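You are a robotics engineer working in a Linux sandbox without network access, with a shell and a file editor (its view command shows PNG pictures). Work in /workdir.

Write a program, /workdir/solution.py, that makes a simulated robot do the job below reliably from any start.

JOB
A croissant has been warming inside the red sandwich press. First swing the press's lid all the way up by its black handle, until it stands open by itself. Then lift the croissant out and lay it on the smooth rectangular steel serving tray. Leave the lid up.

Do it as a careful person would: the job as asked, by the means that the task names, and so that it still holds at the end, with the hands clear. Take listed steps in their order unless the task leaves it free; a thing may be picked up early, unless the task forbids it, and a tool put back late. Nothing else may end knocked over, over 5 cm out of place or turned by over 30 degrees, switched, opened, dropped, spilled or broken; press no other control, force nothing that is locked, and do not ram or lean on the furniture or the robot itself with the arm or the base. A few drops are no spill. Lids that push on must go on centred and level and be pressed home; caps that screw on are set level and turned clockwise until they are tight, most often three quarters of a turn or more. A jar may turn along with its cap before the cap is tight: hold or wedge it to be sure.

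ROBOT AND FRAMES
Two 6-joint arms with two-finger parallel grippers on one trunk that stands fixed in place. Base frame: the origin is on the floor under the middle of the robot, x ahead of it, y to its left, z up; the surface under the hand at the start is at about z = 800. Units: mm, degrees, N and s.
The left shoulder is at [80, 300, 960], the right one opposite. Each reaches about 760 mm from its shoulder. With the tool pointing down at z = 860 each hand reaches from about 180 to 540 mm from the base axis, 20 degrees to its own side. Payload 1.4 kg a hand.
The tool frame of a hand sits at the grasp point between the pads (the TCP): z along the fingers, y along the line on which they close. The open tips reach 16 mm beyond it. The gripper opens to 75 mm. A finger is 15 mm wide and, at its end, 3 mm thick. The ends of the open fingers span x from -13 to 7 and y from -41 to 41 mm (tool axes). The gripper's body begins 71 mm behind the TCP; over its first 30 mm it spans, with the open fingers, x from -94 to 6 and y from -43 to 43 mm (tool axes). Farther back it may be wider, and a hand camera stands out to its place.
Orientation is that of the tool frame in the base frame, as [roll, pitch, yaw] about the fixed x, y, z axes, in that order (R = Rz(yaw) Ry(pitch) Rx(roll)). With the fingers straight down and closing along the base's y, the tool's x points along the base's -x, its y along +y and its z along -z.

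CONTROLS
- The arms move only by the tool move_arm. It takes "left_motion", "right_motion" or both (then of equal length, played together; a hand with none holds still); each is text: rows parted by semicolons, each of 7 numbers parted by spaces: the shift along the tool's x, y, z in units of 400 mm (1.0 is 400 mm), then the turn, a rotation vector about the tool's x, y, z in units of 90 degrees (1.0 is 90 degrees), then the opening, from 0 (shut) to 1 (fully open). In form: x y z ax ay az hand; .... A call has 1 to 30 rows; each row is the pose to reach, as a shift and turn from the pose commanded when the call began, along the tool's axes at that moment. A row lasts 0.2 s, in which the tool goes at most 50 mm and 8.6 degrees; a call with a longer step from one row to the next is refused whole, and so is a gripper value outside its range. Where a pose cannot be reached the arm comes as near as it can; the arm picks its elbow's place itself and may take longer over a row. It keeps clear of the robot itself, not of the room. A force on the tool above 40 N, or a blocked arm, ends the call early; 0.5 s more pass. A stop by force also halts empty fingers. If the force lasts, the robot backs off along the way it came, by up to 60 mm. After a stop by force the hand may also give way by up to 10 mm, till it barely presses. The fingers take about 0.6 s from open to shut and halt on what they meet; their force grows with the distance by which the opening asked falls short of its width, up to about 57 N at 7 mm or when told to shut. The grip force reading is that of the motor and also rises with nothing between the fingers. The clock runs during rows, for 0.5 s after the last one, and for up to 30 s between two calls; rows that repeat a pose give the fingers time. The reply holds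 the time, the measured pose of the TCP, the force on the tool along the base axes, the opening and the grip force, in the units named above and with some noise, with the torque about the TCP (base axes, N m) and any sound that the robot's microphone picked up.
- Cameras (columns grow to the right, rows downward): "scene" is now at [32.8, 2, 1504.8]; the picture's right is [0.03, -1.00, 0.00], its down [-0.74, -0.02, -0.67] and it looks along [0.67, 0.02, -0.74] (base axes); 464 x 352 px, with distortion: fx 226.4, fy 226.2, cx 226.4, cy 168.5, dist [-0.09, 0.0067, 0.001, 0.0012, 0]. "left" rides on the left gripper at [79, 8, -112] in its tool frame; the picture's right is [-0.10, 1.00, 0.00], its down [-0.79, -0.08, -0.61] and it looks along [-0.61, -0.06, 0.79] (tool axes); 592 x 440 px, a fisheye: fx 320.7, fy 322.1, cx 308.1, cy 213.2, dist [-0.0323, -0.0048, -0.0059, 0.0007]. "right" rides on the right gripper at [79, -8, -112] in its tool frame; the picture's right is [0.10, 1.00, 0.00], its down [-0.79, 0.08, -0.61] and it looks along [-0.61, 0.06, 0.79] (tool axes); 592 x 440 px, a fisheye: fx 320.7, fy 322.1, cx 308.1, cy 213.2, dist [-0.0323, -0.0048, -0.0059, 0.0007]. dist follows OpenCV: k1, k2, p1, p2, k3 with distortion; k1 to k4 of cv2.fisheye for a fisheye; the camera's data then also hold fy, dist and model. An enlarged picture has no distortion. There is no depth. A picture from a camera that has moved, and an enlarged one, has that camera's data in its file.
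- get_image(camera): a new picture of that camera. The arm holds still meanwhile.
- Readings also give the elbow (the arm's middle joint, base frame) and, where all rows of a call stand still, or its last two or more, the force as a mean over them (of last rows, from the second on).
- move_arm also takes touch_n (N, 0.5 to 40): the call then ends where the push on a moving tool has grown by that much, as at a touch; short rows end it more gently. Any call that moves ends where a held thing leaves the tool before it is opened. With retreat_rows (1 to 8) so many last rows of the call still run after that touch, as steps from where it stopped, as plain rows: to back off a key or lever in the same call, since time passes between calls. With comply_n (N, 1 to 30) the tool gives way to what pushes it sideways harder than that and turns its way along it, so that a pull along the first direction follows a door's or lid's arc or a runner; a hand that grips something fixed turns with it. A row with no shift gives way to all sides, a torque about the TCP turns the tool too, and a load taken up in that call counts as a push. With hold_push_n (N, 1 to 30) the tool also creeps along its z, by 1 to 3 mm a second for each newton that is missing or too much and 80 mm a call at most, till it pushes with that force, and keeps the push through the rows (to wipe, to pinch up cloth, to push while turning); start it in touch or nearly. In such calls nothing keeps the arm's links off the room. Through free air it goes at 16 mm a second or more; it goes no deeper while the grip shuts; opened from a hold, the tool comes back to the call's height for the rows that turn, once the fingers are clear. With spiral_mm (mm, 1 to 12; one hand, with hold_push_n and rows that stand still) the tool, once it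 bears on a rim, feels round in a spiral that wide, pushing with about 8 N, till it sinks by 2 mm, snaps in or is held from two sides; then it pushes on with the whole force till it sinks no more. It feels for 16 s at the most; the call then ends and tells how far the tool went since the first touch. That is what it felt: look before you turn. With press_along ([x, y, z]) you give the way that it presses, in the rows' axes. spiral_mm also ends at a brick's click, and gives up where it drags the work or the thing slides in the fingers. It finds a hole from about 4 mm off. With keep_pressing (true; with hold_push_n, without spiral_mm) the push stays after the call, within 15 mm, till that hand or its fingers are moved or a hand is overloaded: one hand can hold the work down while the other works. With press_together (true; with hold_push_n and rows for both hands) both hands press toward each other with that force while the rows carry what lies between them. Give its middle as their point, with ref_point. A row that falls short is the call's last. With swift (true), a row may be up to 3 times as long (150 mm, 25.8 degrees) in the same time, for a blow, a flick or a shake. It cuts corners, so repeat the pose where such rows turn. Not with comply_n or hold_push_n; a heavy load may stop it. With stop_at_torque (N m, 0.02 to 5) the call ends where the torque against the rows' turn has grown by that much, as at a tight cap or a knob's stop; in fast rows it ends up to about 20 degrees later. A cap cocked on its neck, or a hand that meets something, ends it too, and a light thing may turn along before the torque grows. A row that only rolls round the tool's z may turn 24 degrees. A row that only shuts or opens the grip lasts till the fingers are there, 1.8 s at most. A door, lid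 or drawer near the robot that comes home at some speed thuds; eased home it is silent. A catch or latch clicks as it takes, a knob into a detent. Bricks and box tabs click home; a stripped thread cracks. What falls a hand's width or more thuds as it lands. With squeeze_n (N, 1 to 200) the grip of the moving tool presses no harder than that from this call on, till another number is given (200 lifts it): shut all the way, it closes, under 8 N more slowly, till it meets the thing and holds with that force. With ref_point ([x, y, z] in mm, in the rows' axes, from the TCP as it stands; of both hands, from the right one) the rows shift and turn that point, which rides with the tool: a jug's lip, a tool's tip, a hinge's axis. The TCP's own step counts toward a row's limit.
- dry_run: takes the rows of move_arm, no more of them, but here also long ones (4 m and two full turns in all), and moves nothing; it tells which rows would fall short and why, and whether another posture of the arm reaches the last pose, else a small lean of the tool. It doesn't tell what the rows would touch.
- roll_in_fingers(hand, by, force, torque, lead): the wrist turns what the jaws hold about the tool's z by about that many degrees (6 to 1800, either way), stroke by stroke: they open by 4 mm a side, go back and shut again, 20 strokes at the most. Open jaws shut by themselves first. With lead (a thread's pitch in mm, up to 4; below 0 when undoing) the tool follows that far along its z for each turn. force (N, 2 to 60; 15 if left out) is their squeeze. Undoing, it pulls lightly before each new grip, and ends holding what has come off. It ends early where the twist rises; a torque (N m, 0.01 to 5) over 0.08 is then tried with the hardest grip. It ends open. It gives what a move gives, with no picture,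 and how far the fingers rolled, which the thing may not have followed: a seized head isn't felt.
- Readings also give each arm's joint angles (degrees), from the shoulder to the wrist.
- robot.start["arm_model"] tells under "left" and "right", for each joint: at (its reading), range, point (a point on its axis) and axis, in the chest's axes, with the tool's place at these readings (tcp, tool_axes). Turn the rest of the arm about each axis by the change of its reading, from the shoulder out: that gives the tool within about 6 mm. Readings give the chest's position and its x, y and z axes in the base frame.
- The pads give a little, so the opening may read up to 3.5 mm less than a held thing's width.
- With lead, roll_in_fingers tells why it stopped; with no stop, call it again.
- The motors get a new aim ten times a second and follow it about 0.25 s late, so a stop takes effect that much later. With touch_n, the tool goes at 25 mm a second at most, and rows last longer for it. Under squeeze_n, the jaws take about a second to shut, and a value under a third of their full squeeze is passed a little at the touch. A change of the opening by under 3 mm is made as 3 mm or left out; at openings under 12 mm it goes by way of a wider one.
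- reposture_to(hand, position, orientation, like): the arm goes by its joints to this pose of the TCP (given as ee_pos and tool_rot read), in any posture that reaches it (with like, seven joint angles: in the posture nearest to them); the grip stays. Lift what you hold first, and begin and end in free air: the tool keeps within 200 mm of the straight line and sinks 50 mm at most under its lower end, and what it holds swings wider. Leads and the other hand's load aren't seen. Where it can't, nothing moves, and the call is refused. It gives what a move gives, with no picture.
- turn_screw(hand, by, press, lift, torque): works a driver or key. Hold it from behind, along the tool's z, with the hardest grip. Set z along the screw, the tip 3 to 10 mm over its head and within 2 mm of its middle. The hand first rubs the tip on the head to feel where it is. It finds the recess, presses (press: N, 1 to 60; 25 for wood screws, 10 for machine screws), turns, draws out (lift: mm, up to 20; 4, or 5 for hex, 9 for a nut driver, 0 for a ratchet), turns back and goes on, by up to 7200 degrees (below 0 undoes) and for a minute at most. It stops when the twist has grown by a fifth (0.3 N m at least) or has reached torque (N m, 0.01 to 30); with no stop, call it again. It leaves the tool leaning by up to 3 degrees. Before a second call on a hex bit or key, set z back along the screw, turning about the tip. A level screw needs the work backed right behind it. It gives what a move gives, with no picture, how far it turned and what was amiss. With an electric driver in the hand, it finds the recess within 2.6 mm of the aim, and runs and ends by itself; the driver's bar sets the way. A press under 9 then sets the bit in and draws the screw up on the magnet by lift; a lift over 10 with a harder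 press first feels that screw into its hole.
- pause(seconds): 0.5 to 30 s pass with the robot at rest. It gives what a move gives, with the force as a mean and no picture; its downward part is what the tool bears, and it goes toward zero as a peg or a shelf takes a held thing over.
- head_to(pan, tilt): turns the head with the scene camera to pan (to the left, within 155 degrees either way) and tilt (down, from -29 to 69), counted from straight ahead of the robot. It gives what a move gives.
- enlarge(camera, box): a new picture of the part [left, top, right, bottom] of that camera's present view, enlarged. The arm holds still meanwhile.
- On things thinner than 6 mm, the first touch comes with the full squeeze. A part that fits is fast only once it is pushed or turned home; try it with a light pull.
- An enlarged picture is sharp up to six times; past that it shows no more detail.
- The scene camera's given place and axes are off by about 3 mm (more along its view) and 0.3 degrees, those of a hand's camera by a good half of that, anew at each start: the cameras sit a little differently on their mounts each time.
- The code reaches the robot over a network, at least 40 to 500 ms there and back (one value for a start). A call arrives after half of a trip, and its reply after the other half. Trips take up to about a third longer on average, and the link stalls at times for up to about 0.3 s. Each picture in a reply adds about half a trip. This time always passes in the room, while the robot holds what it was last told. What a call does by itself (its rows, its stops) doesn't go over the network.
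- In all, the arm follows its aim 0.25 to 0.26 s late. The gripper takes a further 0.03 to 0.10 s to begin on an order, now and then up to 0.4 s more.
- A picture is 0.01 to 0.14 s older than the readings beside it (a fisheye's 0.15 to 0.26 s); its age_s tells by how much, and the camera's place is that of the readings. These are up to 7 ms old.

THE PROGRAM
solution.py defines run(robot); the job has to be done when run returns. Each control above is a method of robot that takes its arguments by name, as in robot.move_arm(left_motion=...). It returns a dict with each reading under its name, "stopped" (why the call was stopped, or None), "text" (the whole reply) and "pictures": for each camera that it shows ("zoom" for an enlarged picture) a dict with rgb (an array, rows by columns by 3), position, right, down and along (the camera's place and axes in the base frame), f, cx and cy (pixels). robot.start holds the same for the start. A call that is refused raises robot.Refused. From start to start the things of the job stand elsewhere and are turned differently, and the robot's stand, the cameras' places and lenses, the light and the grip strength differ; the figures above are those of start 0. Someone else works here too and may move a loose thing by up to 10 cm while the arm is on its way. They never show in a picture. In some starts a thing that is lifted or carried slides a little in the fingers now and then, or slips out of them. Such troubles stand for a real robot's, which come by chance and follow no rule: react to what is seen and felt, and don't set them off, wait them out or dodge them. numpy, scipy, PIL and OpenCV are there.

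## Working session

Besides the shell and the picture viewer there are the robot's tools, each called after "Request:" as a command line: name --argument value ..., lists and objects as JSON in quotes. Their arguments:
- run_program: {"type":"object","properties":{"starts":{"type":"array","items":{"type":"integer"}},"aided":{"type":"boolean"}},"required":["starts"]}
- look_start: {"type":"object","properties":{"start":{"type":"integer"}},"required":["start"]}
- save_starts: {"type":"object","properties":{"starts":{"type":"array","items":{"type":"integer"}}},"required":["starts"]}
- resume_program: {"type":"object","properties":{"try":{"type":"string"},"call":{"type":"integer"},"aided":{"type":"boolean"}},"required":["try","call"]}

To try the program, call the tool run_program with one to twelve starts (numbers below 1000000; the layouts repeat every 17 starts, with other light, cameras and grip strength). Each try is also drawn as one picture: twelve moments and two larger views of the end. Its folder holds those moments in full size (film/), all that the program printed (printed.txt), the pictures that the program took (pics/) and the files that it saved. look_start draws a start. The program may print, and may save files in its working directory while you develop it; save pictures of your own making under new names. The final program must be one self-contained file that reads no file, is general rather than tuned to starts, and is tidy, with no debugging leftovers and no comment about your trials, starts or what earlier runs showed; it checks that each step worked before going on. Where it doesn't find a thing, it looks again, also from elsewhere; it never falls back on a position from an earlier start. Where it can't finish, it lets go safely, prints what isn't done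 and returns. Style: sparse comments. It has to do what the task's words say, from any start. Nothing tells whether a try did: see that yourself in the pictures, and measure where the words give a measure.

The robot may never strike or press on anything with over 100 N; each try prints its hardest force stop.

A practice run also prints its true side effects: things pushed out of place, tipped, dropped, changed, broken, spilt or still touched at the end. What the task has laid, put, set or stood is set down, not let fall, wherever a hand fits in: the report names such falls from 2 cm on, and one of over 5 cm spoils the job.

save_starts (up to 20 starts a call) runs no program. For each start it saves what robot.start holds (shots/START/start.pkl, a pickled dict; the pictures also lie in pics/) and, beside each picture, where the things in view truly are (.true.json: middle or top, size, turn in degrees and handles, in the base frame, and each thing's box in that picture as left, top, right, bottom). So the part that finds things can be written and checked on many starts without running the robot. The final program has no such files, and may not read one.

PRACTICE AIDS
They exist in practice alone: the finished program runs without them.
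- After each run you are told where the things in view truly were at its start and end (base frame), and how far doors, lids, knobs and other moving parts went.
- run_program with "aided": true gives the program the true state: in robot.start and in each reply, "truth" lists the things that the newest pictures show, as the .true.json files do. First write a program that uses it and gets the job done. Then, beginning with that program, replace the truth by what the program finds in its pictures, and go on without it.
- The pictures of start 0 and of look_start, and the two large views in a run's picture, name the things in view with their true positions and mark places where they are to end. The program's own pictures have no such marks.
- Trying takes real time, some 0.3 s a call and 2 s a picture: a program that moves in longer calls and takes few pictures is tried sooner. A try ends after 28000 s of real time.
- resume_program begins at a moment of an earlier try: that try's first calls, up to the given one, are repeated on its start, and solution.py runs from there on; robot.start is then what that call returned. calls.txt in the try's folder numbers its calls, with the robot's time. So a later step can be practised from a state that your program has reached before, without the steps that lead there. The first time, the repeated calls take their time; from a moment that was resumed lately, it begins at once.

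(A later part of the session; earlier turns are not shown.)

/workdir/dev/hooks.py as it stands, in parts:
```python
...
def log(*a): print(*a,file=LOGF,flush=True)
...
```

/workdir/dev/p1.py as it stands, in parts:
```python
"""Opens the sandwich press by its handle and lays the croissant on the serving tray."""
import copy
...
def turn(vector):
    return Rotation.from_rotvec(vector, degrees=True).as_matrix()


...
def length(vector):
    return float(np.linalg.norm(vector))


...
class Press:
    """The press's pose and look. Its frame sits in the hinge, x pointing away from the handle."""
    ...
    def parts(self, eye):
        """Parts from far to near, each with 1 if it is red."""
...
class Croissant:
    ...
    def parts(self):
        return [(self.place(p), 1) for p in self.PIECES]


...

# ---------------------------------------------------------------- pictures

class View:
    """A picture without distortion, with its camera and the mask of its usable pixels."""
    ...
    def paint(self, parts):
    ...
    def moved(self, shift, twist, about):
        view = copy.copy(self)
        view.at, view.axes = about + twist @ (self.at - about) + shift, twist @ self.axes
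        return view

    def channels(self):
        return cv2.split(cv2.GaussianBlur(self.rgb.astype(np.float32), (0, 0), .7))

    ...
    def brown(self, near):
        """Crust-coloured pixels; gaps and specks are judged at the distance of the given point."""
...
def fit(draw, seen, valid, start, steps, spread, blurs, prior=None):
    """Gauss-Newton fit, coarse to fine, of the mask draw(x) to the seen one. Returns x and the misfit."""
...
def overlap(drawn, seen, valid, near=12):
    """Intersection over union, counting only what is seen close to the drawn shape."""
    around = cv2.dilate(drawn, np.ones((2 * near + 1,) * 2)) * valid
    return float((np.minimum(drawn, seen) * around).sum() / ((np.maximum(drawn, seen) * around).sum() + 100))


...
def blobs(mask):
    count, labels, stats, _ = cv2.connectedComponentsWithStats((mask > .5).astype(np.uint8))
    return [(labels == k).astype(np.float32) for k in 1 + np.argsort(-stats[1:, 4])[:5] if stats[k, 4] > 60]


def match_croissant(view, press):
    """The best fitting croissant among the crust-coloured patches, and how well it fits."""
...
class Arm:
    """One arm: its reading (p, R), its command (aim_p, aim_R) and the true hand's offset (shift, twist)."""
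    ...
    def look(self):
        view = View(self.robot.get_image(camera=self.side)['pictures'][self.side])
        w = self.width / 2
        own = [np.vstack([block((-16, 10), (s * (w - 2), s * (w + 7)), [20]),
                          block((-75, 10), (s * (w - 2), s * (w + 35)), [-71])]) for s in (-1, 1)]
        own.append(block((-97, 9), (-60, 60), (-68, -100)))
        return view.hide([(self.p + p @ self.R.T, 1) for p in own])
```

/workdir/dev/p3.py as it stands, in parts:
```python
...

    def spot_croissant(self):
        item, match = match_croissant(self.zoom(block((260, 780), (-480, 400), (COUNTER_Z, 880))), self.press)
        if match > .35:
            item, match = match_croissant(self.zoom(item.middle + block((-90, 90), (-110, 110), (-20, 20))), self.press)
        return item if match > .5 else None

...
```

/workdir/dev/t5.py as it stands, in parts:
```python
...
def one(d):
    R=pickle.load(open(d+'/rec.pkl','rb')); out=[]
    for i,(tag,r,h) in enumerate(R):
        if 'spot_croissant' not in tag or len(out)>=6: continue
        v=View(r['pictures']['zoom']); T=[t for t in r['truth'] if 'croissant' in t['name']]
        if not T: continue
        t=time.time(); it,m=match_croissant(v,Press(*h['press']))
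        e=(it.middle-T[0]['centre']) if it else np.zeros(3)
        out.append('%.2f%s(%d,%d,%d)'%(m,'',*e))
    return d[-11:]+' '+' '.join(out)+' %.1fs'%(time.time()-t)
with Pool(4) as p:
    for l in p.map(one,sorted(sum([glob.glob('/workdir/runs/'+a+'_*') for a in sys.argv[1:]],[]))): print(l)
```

View /workdir/dev/m0.png

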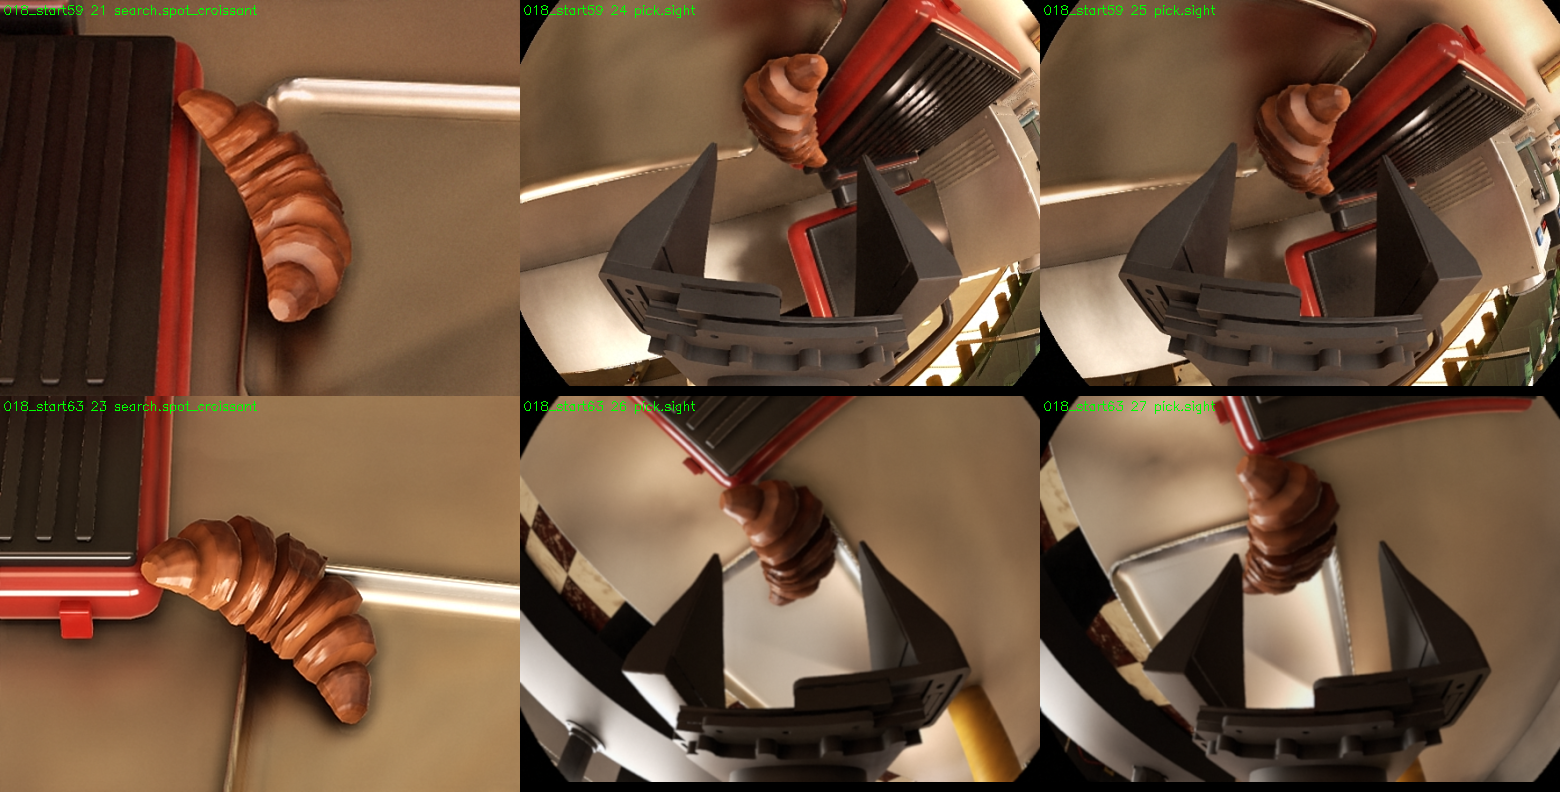

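```bash
cd /workdir; cat > dev/t8.py <<'EOF'
import pickle,glob,cv2,numpy as np,sys,time
sys.path.insert(0,'/workdir/dev'); from main import *
np.set_printoptions(precision=1,suppress=True,linewidth=200)
class FR:
    def __init__(s,h,r): s.start=h; s.r=r
    def get_image(s,camera): return s.r
ims=[]
for d in sys.argv[1:]:
    R=pickle.load(open('/workdir/runs/'+d+'/rec.pkl','rb')); item=None; n=0; first=True
    for i,(tag,r,h) in enumerate(R):
        if 'spot_croissant' in tag:
            if 'spot_croissant' in R[i+1][0]: continue
            it,m=match_croissant(View(r['pictures']['zoom']),Press(*h['press'])); item=it
            T=[t for t in r['truth'] if 'croissant' in t['name']][0]; first=True
            if item.middle[2]<850: print(d,'item',item.middle,'true',T['centre'],'offset',item.middle-T['centre'])
        if 'sight' in tag and item.middle[2]<850:
            n+=1
            if n>4: break
            side=list(r['pictures'])[0]; arm=Arm(FR(h,r),side); view=arm.look()
            crust=view.brown(item.middle)
            expected = cv2.GaussianBlur(view.paint(item.parts()), (0, 0), 20)
            patches=blobs(crust*view.valid)
            seen = crust * cv2.dilate(max(patches, key=lambda b: (b * expected).sum()), np.ones((9, 9)))
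            for lean in (.01,15):
                def draw(x): return view.moved(x[:3],turn(x[3:6]),arm.p).moved(0,turn([x[6],x[7],0]),item.middle).paint(item.parts())
                x,_=fit(draw,seen,view.valid,np.zeros(8),(1,1,1,.3,.3,.3,1,1),(25,25,25,.5,.5,5,lean,lean),(40, 40, 24, 24, 16, 10, 6, 4, 4))
                print('  ',i,side,lean,x,'%.2f'%overlap(draw(x),seen,view.valid))
            im=view.rgb[:,:,::-1].copy()
            for m,c in((seen*view.valid,(0,255,0)),(draw(x),(255,0,255))):
                cv2.drawContours(im,cv2.findContours((m>.5).astype(np.uint8),0,1)[0],-1,c,1)
            cv2.putText(im,f'{d} {i}',(3,14),0,0.42,(0,255,0),1); ims.append(cv2.resize(im,None,fx=.75,fy=.75))
while len(ims)%4: ims.append(ims[0]*0)
cv2.imwrite('/workdir/dev/m0.png',np.vstack([np.hstack(ims[k:k+4]) for k in range(0,len(ims),4)]))
EOF
python dev/t8.py 018_start59 018_start63 018_start55 018_start52 018_start54
```

```text
018_start59 item [573.1   9.2 821. ] true [569.0, 1.0, 834.0] offset [  4.1   8.2 -13. ]
   24 right 0.01 [30.6 18.9  5.   0.3  0.5 -8.6  0.   0. ] 0.68
   24 right 15 [ 49.3  26.2 -10.9   0.    0.    4.4  36.4  25.2] 0.76
   25 right 0.01 [47.2 38.4 -4.5 -0.1  0.5 -7.7 -0.   0. ] 0.71
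   25 right 15 [59.3 38.5 -3.1  0.  -0.  14.2 -3.9 38. ] 0.74
018_start59 item [574.7   9.2 821. ] true [569.0, 1.0, 834.0] offset [  5.7   8.2 -13. ]
   31 right 0.01 [33.2 20.9  1.5  0.4  0.4 -8.4  0.   0. ] 0.67
   31 right 15 [ 51.5  28.6 -13.4   0.    0.    5.   36.3  27.3] 0.75
   32 right 0.01 [52.7 46.3 -7.6 -0.2  0.3 -8.3 -0.   0. ] 0.74
   32 right 15 [ 57.2  42.4   2.   -0.    0.    9.4 -20.1  30.3] 0.75
018_start59 item [573.9   9.2 821. ] true [569.0, 1.0, 834.0] offset [  4.9   8.2 -13. ]
018_start63 item [448.4  -9.6 821. ] true [441.0, -12.0, 833.0] offset [  7.4   2.4 -12. ]
   26 left 0.01 [ 20.   14.8  34.5   0.   -0.1 -14.8   0.   -0. ] 0.73
   26 left 15 [ 19.8  14.8  39.7  -0.   -0.  -15.7  -3.7 -11.9] 0.74
   27 left 0.01 [  4.8  23.1  25.9   0.   -0.2 -11.9   0.   -0. ] 0.76
   27 left 15 [  4.3  21.9  17.3  -0.   -0.  -14.1 -27.5 -25.1] 0.80
018_start63 item [448.4  -9.6 821. ] true [441.0, -12.0, 833.0] offset [  7.4   2.4 -12. ]
   33 left 0.01 [ 22.4  16.1  33.3   0.   -0.1 -15.    0.   -0. ] 0.75
   33 left 15 [ 22.3  16.5  35.7  -0.   -0.  -15.7  -5.5  -9.8] 0.76
   34 left 0.01 [ 12.9  19.2  37.6   0.1  -0.2 -11.8   0.   -0. ] 0.74
   34 left 15 [ 10.8  17.9  28.6  -0.1   0.  -12.6 -25.2 -31.1] 0.78
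018_start63 item [448.3  -9.5 821. ] true [441.0, -12.0, 833.0] offset [  7.3   2.5 -12. ]
018_start55 item [529.1 -44.3 821. ] true [518.0, -46.0, 825.0] offset [11.1  1.7 -4. ]
   25 right 0.01 [ 5.5  3.6 13.7 -0.  -0.1  5.4  0.  -0. ] 0.85
   25 right 15 [  4.5   4.7  11.8   0.   -0.    7.5  -4.1 -30.2] 0.87
   26 right 0.01 [-4.6 -0.9 11.8 -0.1 -0.1  2.5 -0.  -0. ] 0.86
   26 right 15 [ -4.   -0.2   7.4  -0.   -0.1   2.5  -2.8 -18.3] 0.87
   27 right 0.01 [-6.5 -2.2 10.4 -0.1 -0.2  1.8 -0.  -0. ] 0.86
   27 right 15 [ -5.3  -0.2   6.3  -0.   -0.    0.1  -7.1 -15.5] 0.87
   28 right 0.01 [-6.9 -3.4 11.7  0.  -0.3  1.  -0.  -0. ] 0.85
   28 right 15 [ -6.   -1.6   9.1  -0.   -0.   -0.4  -5.1 -11.5] 0.86
018_start55 item [529.1 -44.3 821. ] true [518.0, -46.0, 825.0] offset [11.1  1.7 -4. ]
018_start52 item [467.5 -91.3 821. ] true [477.0, -99.0, 821.0] offset [-9.5  7.7  0. ]
   27 right 0.01 [-19.6   3.8  34.3  -0.2   0.1   0.8  -0.    0. ] 0.78
   27 right 15 [-19.5   7.7  41.6  -0.    0.   -1.5 -28.   -1.8] 0.80
   28 right 0.01 [-15.3   2.7  34.    0.1  -0.1  -0.3   0.   -0. ] 0.78
   28 right 15 [-15.    3.   34.3   0.   -0.1   0.1  -3.4   1.6] 0.77
   29 right 0.01 [-14.    4.2  22.2  -0.1  -0.1   0.1  -0.   -0. ] 0.83
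   29 right 15 [-14.    4.4  22.7   0.   -0.    0.3  -3.9  -1.1] 0.83
   30 right 0.01 [-13.8   2.3  29.1   0.1  -0.1  -0.1   0.   -0. ] 0.81
   30 right 15 [-14.2   2.6  27.8   0.   -0.   -0.7   1.3  -4.3] 0.82
018_start54 item [518.7 -57.8 821. ] true [529.0, -61.0, 821.0] offset [-10.3   3.2   0. ]
   26 right 0.01 [-14.    6.4   7.9  -0.4  -0.1  -9.   -0.    0. ] 0.87
   26 right 15 [-17.3   5.5  14.1  -0.    0.  -10.2 -16.9 -11.5] 0.91
   27 right 0.01 [-12.    1.    9.1  -0.6  -0.2  -9.7  -0.   -0. ] 0.87
   27 right 15 [-13.6  -0.7  14.3  -0.    0.  -10.6 -17.3  -9.3] 0.92
   28 right 0.01 [-11.1   1.1   9.2  -0.6  -0.2  -9.9  -0.   -0. ] 0.88
   28 right 15 [-12.5  -0.   13.4  -0.    0.  -10.9 -16.6  -9.9] 0.93
   29 right 0.01 [-10.6   1.3   7.8  -0.6  -0.2  -9.7  -0.   -0. ] 0.88
   29 right 15 [-11.9  -0.1  12.2  -0.    0.  -10.6 -16.1  -8.9] 0.92
018_start54 item [ 492.4 -129.1  821. ] true [506.0, -134.0, 820.0] offset [-13.6   4.9   1. ]
```

View /workdir/dev/m0.png

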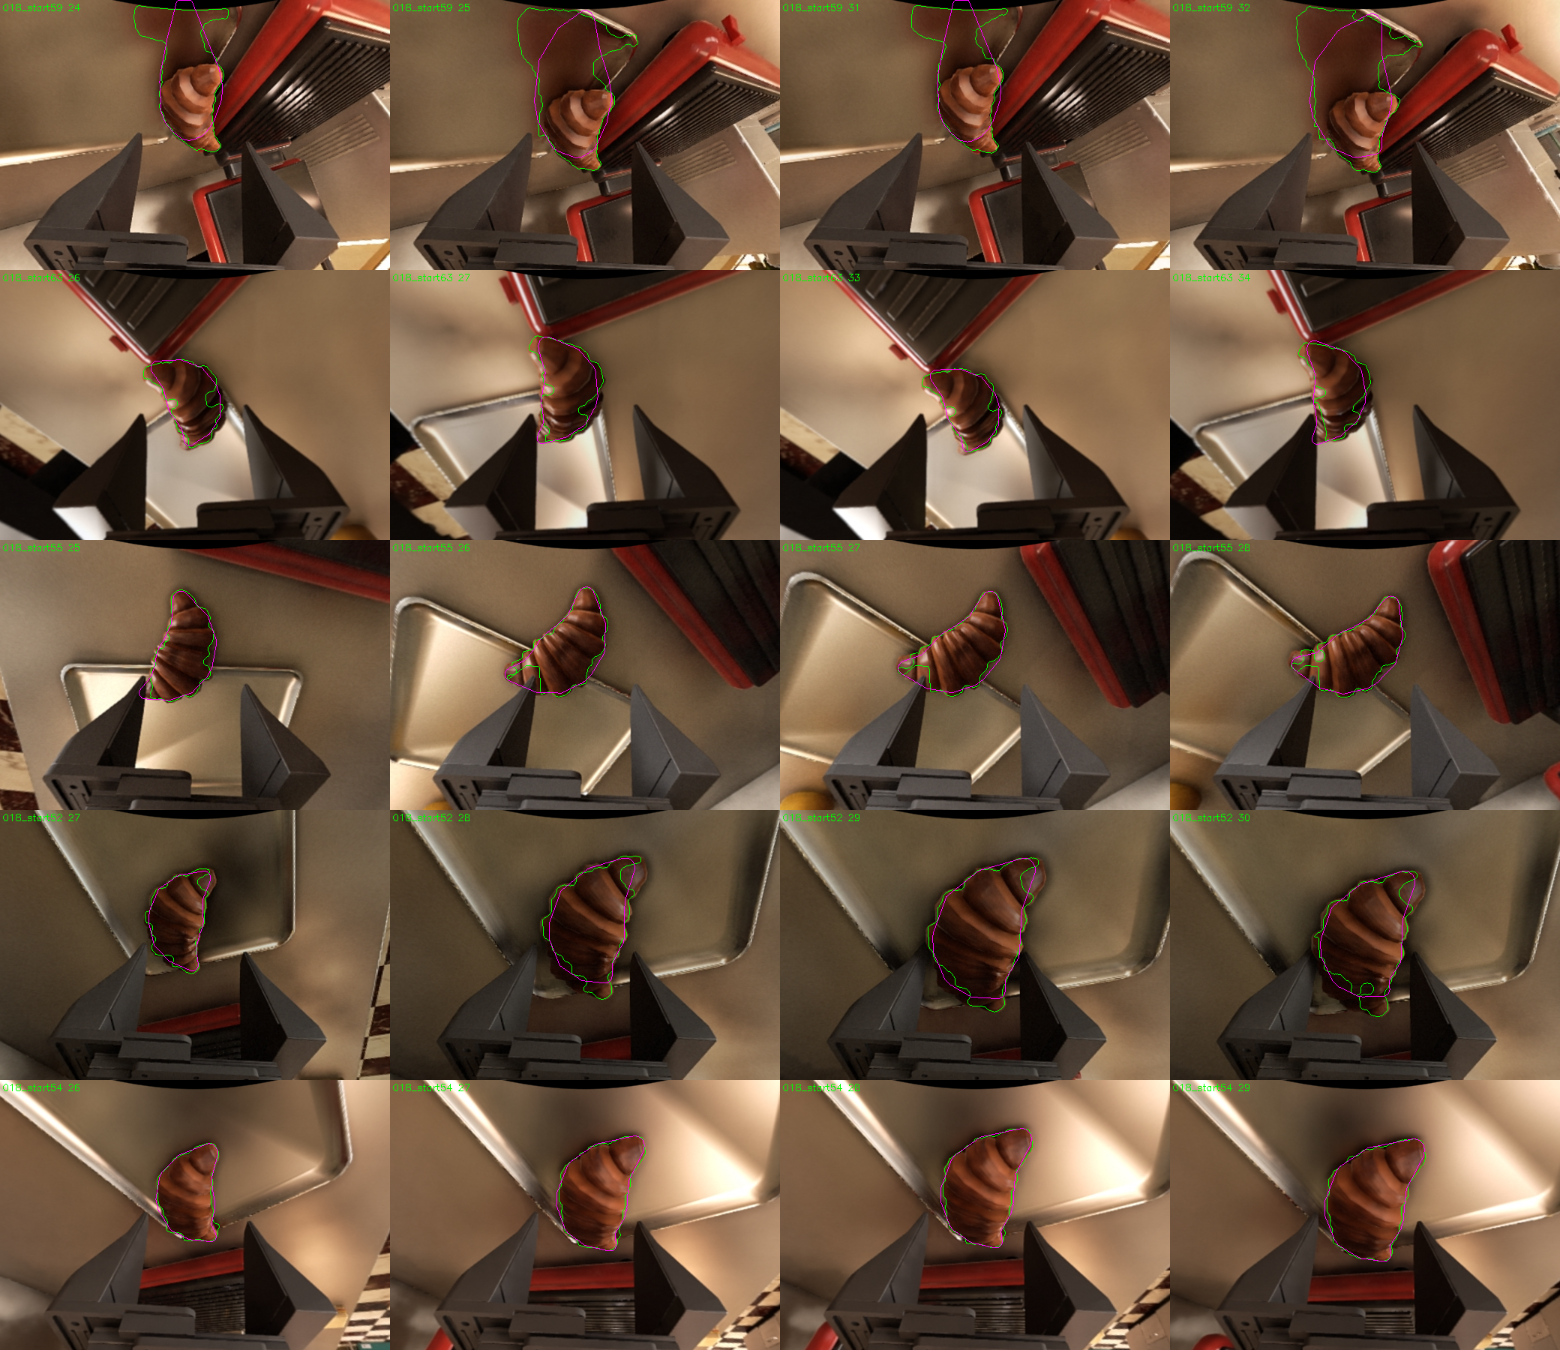

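```bash
cd /workdir; for d in runs/010_* runs/011_* runs/012_* runs/017_*; do echo -n "$d "; grep -A1 "pick.sight" $d/log.txt | grep match_hand | head -4 | sed 's/ *match_hand//' | awk '{printf "%s | ", $0}' | sed 's/  */ /g' | cut -c1-200; echo; done | grep -v '^$'
```

```text
runs/010_start24  [-1.4 -0.3 2.8] [-0. -0. -1.3] 0.95 | [-1.9 -1.2 3.3] [ 0. -0. -1.2] 0.95 | [-2.3 -1.9 1.7] [ 0. -0.1 -1.3] 0.94 | 
runs/010_start25  [ 4.4 1.4 -0.1] [ 0. -0.1 -1.4] 0.94 | [ 3. -1. -1.1] [ 0.1 -0. -1.5] 0.94 | [ 3.1 -0.6 -0.1] [ 0.3 0.1 -1.4] 0.94 | 
runs/010_start27  [-10.9 0. -0.8] [-0. 0. -2.5] 0.92 | [-10.3 -2.7 0.5] [-0.1 0.2 -2.9] 0.93 | [-6.3 -0.8 -0.3] [-0.2 0.1 -2.7] 0.92 | 
runs/010_start5  [-10.6 -0.6 6.7] [-0.1 0. -9.3] 0.89 | [-8.9 -1.4 2.7] [ 0. 0.1 -8.4] 0.91 | [-8. 0.7 1.6] [ 0.2 0.1 -8.1] 0.91 | 
runs/011_start34  [-7. 3.6 5.6] [ 0. 0. -5.3] 0.9 | [-9.7 -1.4 5.4] [-0. 0.2 -5.4] 0.88 | [-9.8 -0.8 4.5] [-0. 0.3 -5.6] 0.88 | [-8. 0.5 4.5] [-0.1 0.5 -6.2] 0.88 | 
runs/011_start35  [-0.1 2. 1.5] [ 0.1 0. -1.1] 0.93 | [-0.7 -2.2 1.8] [ 0.2 0.1 -1.5] 0.93 | [-0.6 -4.1 1.7] [ 0.3 0.2 -2.2] 0.92 | 
runs/011_start36  [-1.9 2.3 2.6] [-0. 0. -3.4] 0.92 | [-2.5 -1.1 1.9] [-0.1 0.1 -4. ] 0.91 | [-0.7 -2.2 3. ] [-0.2 0.3 -4.4] 0.9 | 
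runs/011_start37  [-0.3 -0.3 12.2] [-0. 0.1 0.4] 0.9 | [ 0.1 -1.3 7.6] [-0.1 0.1 0.4] 0.9 | [ 0.6 -1.5 7.5] [-0.1 0.1 -0.1] 0.9 | 
runs/011_start38  [3.1 3.7 6.6] [-0. -0.1 0.9] 0.95 | [2.6 1.6 7.1] [-0. -0.1 1.1] 0.95 | [3. 2.5 2.6] [-0. -0.2 0.7] 0.95 | 
runs/011_start40  [4.5 0.6 6.3] [-0. -0. -1.4] 0.94 | [ 3.1 -0.2 6.3] [-0. -0. -1.5] 0.94 | [ 3. -0.2 5.8] [-0. -0. -1.4] 0.94 | 
runs/011_start41  [ 2.7 -2. 0. ] [-0. -0. -0.8] 0.95 | [ 0.1 -2.6 -1.3] [-0. -0. -0.9] 0.95 | [ 0.8 -2.9 0.4] [ 0. -0. -0.9] 0.94 | 
runs/011_start43  [0.9 6.3 1.4] [-0. 0. -1.9] 0.93 | [1.6 5.7 1.7] [ 0.1 0.2 -1.4] 0.92 | [2.2 5.1 2.7] [ 0.1 0.3 -2.2] 0.92 | 
runs/011_start45  [-26.7 -6.7 -3.9] [-0. 0.1 -1.7] 0.93 | [-23.4 -6.4 -4.3] [-0. 0.2 -2.1] 0.93 | [-19.9 -3.6 -6.9] [-0. 0.2 -2.3] 0.91 | [-18.8 -2.1 -7.6] [-0. 0.3 -2.2] 0.92 | 
runs/011_start46  [-11.3 1.3 -3.5] [ 0. 0. -2.9] 0.95 | [-11.6 -2. -0.7] [ 0.1 0.1 -3.3] 0.95 | [-11. -3.3 -2.9] [ 0.3 0.3 -3.3] 0.92 | 
runs/011_start47  [-1.7 5.3 0.8] [ 0. -0. -2.] 0.95 | [-2.4 4.3 0.5] [ 0.1 0. -2.2] 0.95 | [-2.6 4.1 0.5] [ 0.1 0. -2.1] 0.94 | 
runs/011_start48  [-5.5 -0.9 5.4] [-0. 0.1 -5.1] 0.9 | [-8. -4.6 5. ] [-0.2 0.2 -4.9] 0.88 | [-6.9 -5.3 4.3] [-0.3 0.4 -5.3] 0.89 | 
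runs/012_start100  [4.1 2.4 9.5] [-0. 0.1 1. ] 0.92 | [4.5 2.5 6.8] [-0.1 0.1 1. ] 0.92 | [5.8 3.1 5.7] [-0.1 0.2 1. ] 0.91 | 
runs/012_start101  [ 1. 4.1 -3.5] [ 0.1 0. -0.6] 0.94 | [ 0.8 0.7 -3.9] [ 0.3 0. -0.7] 0.94 | [ 0.4 -0.4 -3.8] [ 0.6 0.1 -0.2] 0.94 | 
runs/012_start102  [-5.1 4.5 0.3] [ 0.1 0. -4.3] 0.94 | [-7.6 -0.1 -0.8] [ 0.1 0.1 -4.6] 0.94 | [-7.3 0. -1.1] [ 0.2 0.1 -4.8] 0.94 | [-7. 0.2 -0.5] [ 0.3 0.2 -5. ] 0.93 | 
runs/012_start103  [-5.1 -0.2 -0.6] [ 0. 0.1 -2.1] 0.92 | [-5.5 -5.1 -0.3] [ 0.1 0.2 -2.1] 0.92 | [-5.5 -6.2 -0.7] [ 0.3 0.4 -1.7] 0.91 | 
runs/012_start104  [-6.6 1. 0.5] [ 0. 0. -2.3] 0.95 | [-6.7 -2.7 0.5] [ 0.1 0.1 -2.4] 0.95 | [-6.9 -3. 0.5] [ 0.2 0.1 -2.4] 0.95 | 
runs/012_start105  [-4.7 -1.6 4.9] [-0. -0. 2.1] 0.95 | [-5.7 -1.9 3.8] [-0.1 -0. 2.1] 0.95 | [-5.5 -1.9 3.5] [-0.1 -0. 1.7] 0.95 | 
runs/012_start106  [ 5.5 -0.4 8. ] [-0. -0. -0.1] 0.91 | [ 4.8 -1.6 6.7] [-0.1 -0. -0.5] 0.91 | [ 5.8 -0.6 6.3] [-0.1 -0. -0.1] 0.91 | 
runs/012_start107  [ 0.3 -2.4 -2.9] [-0. -0. -7.2] 0.95 | [-0.2 -7.1 -5.6] [-0.1 -0.1 -7.2] 0.92 | [-0. -5.8 -3.8] [-0.1 -0.2 -7.1] 0.95 | [ 0.3 -5.4 -5. ] [-0.1 -0.3 -7.1] 0.92 | 
runs/012_start108  [ 5.2 -6.7 5.2] [ 0. -0. -1.2] 0.93 | [ 4.3 -9. 3.4] [-0. 0.1 -2.2] 0.92 | [ 4.4 -8.9 2.4] [ 0.1 0.1 -2.1] 0.93 | 
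runs/012_start109  [-5.9 -1.8 9.4] [-0. -0. -3.8] 0.87 | [-5.9 -4.5 8.1] [-0.1 0. -3.7] 0.86 | [-4.7 -2.9 6.3] [-0. 0.1 -3.9] 0.85 | 
runs/012_start110  [-6.5 3.8 -2.2] [ 0. -0. -1.5] 0.95 | [-8. 0.4 -2.3] [ 0.1 -0.1 -1.9] 0.95 | [-8.4 -0.5 -3.1] [ 0.2 0. -1.9] 0.94 | 
runs/012_start111  [-3.3 1.3 -1.5] [ 0. 0.1 -2. ] 0.92 | [-1.8 -2.5 2.3] [ 0. 0.2 -2. ] 0.92 | [-2.8 -2.6 -1.2] [ 0.1 0.3 -2. ] 0.92 | [-1.4 -0.2 -2.9] [ 0.2 0.5 -1.6] 0.91 | 
runs/017_start51  [1. 0.3 4.6] [-0.2 0.1 -6.7] 0.87 | [ 0.1 -2.3 6.3] [-0.3 0.3 -6.8] 0.81 | [ 0.9 -3.5 4.2] [-0.3 0.5 -7.5] 0.82 | [2.1 3.5 6.9] [-0.1 -0.1 -6.6] 0.84 | 
runs/017_start52  [-7.5 4. 7.1] [ 0. 0.1 -3.7] 0.88 | [-8.2 -1.1 5.8] [-0.1 0.3 -3. ] 0.86 | [-8.4 -2.1 5.1] [-0. 0.4 -3. ] 0.86 | [-7.6 -0.2 5.6] [ 0. 0.5 -3.2] 0.86 | 
runs/017_start53  [-2.3 9.5 0. ] [ 0. 0. -3.6] 0.94 | [-3.2 5.4 2.1] [-0. 0.1 -3.6] 0.94 | [-2.3 4. 0.7] [ 0. 0.1 -4.3] 0.93 | [ 4.2 4.9 -3.4] [ -0.5 0.1 -10.3] 0.81 | 
runs/017_start54  [-5.1 8.9 3.1] [-0. -0. 1.6] 0.94 | [-5.2 8.6 2.6] [-0.1 -0. 1.4] 0.93 | [-5.3 9.2 3.9] [-0.1 -0. 1.4] 0.93 | 
runs/017_start56  [-3.5 -3.9 -0.3] [-0. -0. -6.9] 0.95 | [-4.7 -7.4 -1.1] [-0. -0. -7.3] 0.94 | [-4.5 -6.7 -1.4] [ 0. -0.1 -6.9] 0.94 | 
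runs/017_start58  [-0.8 2.1 -0.2] [ 0. -0. -1.3] 0.95 | [-0.8 1.4 -1.2] [-0. -0.1 -1.4] 0.95 | [-0.8 1.2 -0.8] [ 0. -0.1 -1.6] 0.94 | [-23.3 8.2 19.5] [ 0.3 0.1 -1.1] 0.74 | 
runs/017_start59  [ 0.7 6.5 -3.4] [ 0. -0. -2.3] 0.94 | [-0.1 5. -4.3] [ 0.1 -0. -2.7] 0.94 | [ 0.1 5.1 -4. ] [ 0.2 0. -2.7] 0.94 | [12.3 11. -8.8] [-0.2 -0.1 5.7] 0.77 | 
runs/017_start63  [-6.8 0.8 4.5] [-0. 0. -4.8] 0.89 | [-6.1 -0.7 6.7] [-0.1 0.1 -4.7] 0.89 | [-5.9 -0.3 2.6] [-0.2 0.4 -5.2] 0.9 | 
```

```bash
cd /workdir; cat > dev/t9.py <<'EOF'
import pickle,glob,cv2,numpy as np,sys,time
sys.path.insert(0,'/workdir/dev'); from main import *
class FR:
    def __init__(s,h,r): s.start=h; s.r=r
    def get_image(s,camera): return s.r
ims=[]
for a in sys.argv[1:]:
    d,ids=a.split(':'); R=pickle.load(open('/workdir/runs/'+d+'/rec.pkl','rb'))
    for i in map(int,ids.split(',')):
        tag,r,h=R[i]; side=list(r['pictures'])[0]; arm=Arm(FR(h,r),side); view=arm.look()
        near=arm.p+60*arm.R[:,2]
        crust=view.brown(near); mm=view.f/length(near-view.at)
        g=np.log(view.channels()[0]+20)
        band=np.abs(cv2.GaussianBlur(g,(0,0),.7*mm)-cv2.GaussianBlur(g,(0,0),2*mm))
        tex=cv2.GaussianBlur(band,(0,0),3*mm)
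        im=view.rgb[:,:,::-1].copy(); t=cv2.applyColorMap(np.clip(tex/.06*255,0,255).astype(np.uint8),cv2.COLORMAP_JET)
        for x in(im,t): cv2.drawContours(x,cv2.findContours((crust>.5).astype(np.uint8),0,1)[0],-1,(255,255,255),1)
        cv2.putText(im,f'{d} {i}',(3,14),0,0.42,(0,255,0),1); ims+= [cv2.resize(x,None,fx=.7,fy=.7) for x in(im,t)]
while len(ims)%4: ims.append(ims[0]*0)
cv2.imwrite('/workdir/dev/m0.png',np.vstack([np.hstack(ims[k:k+4]) for k in range(0,len(ims),4)]))
EOF
python dev/t9.py 018_start59:24,25 018_start63:26,27 018_start52:27,29 018_start54:27 018_start55:26
```

```text
(no output)
```

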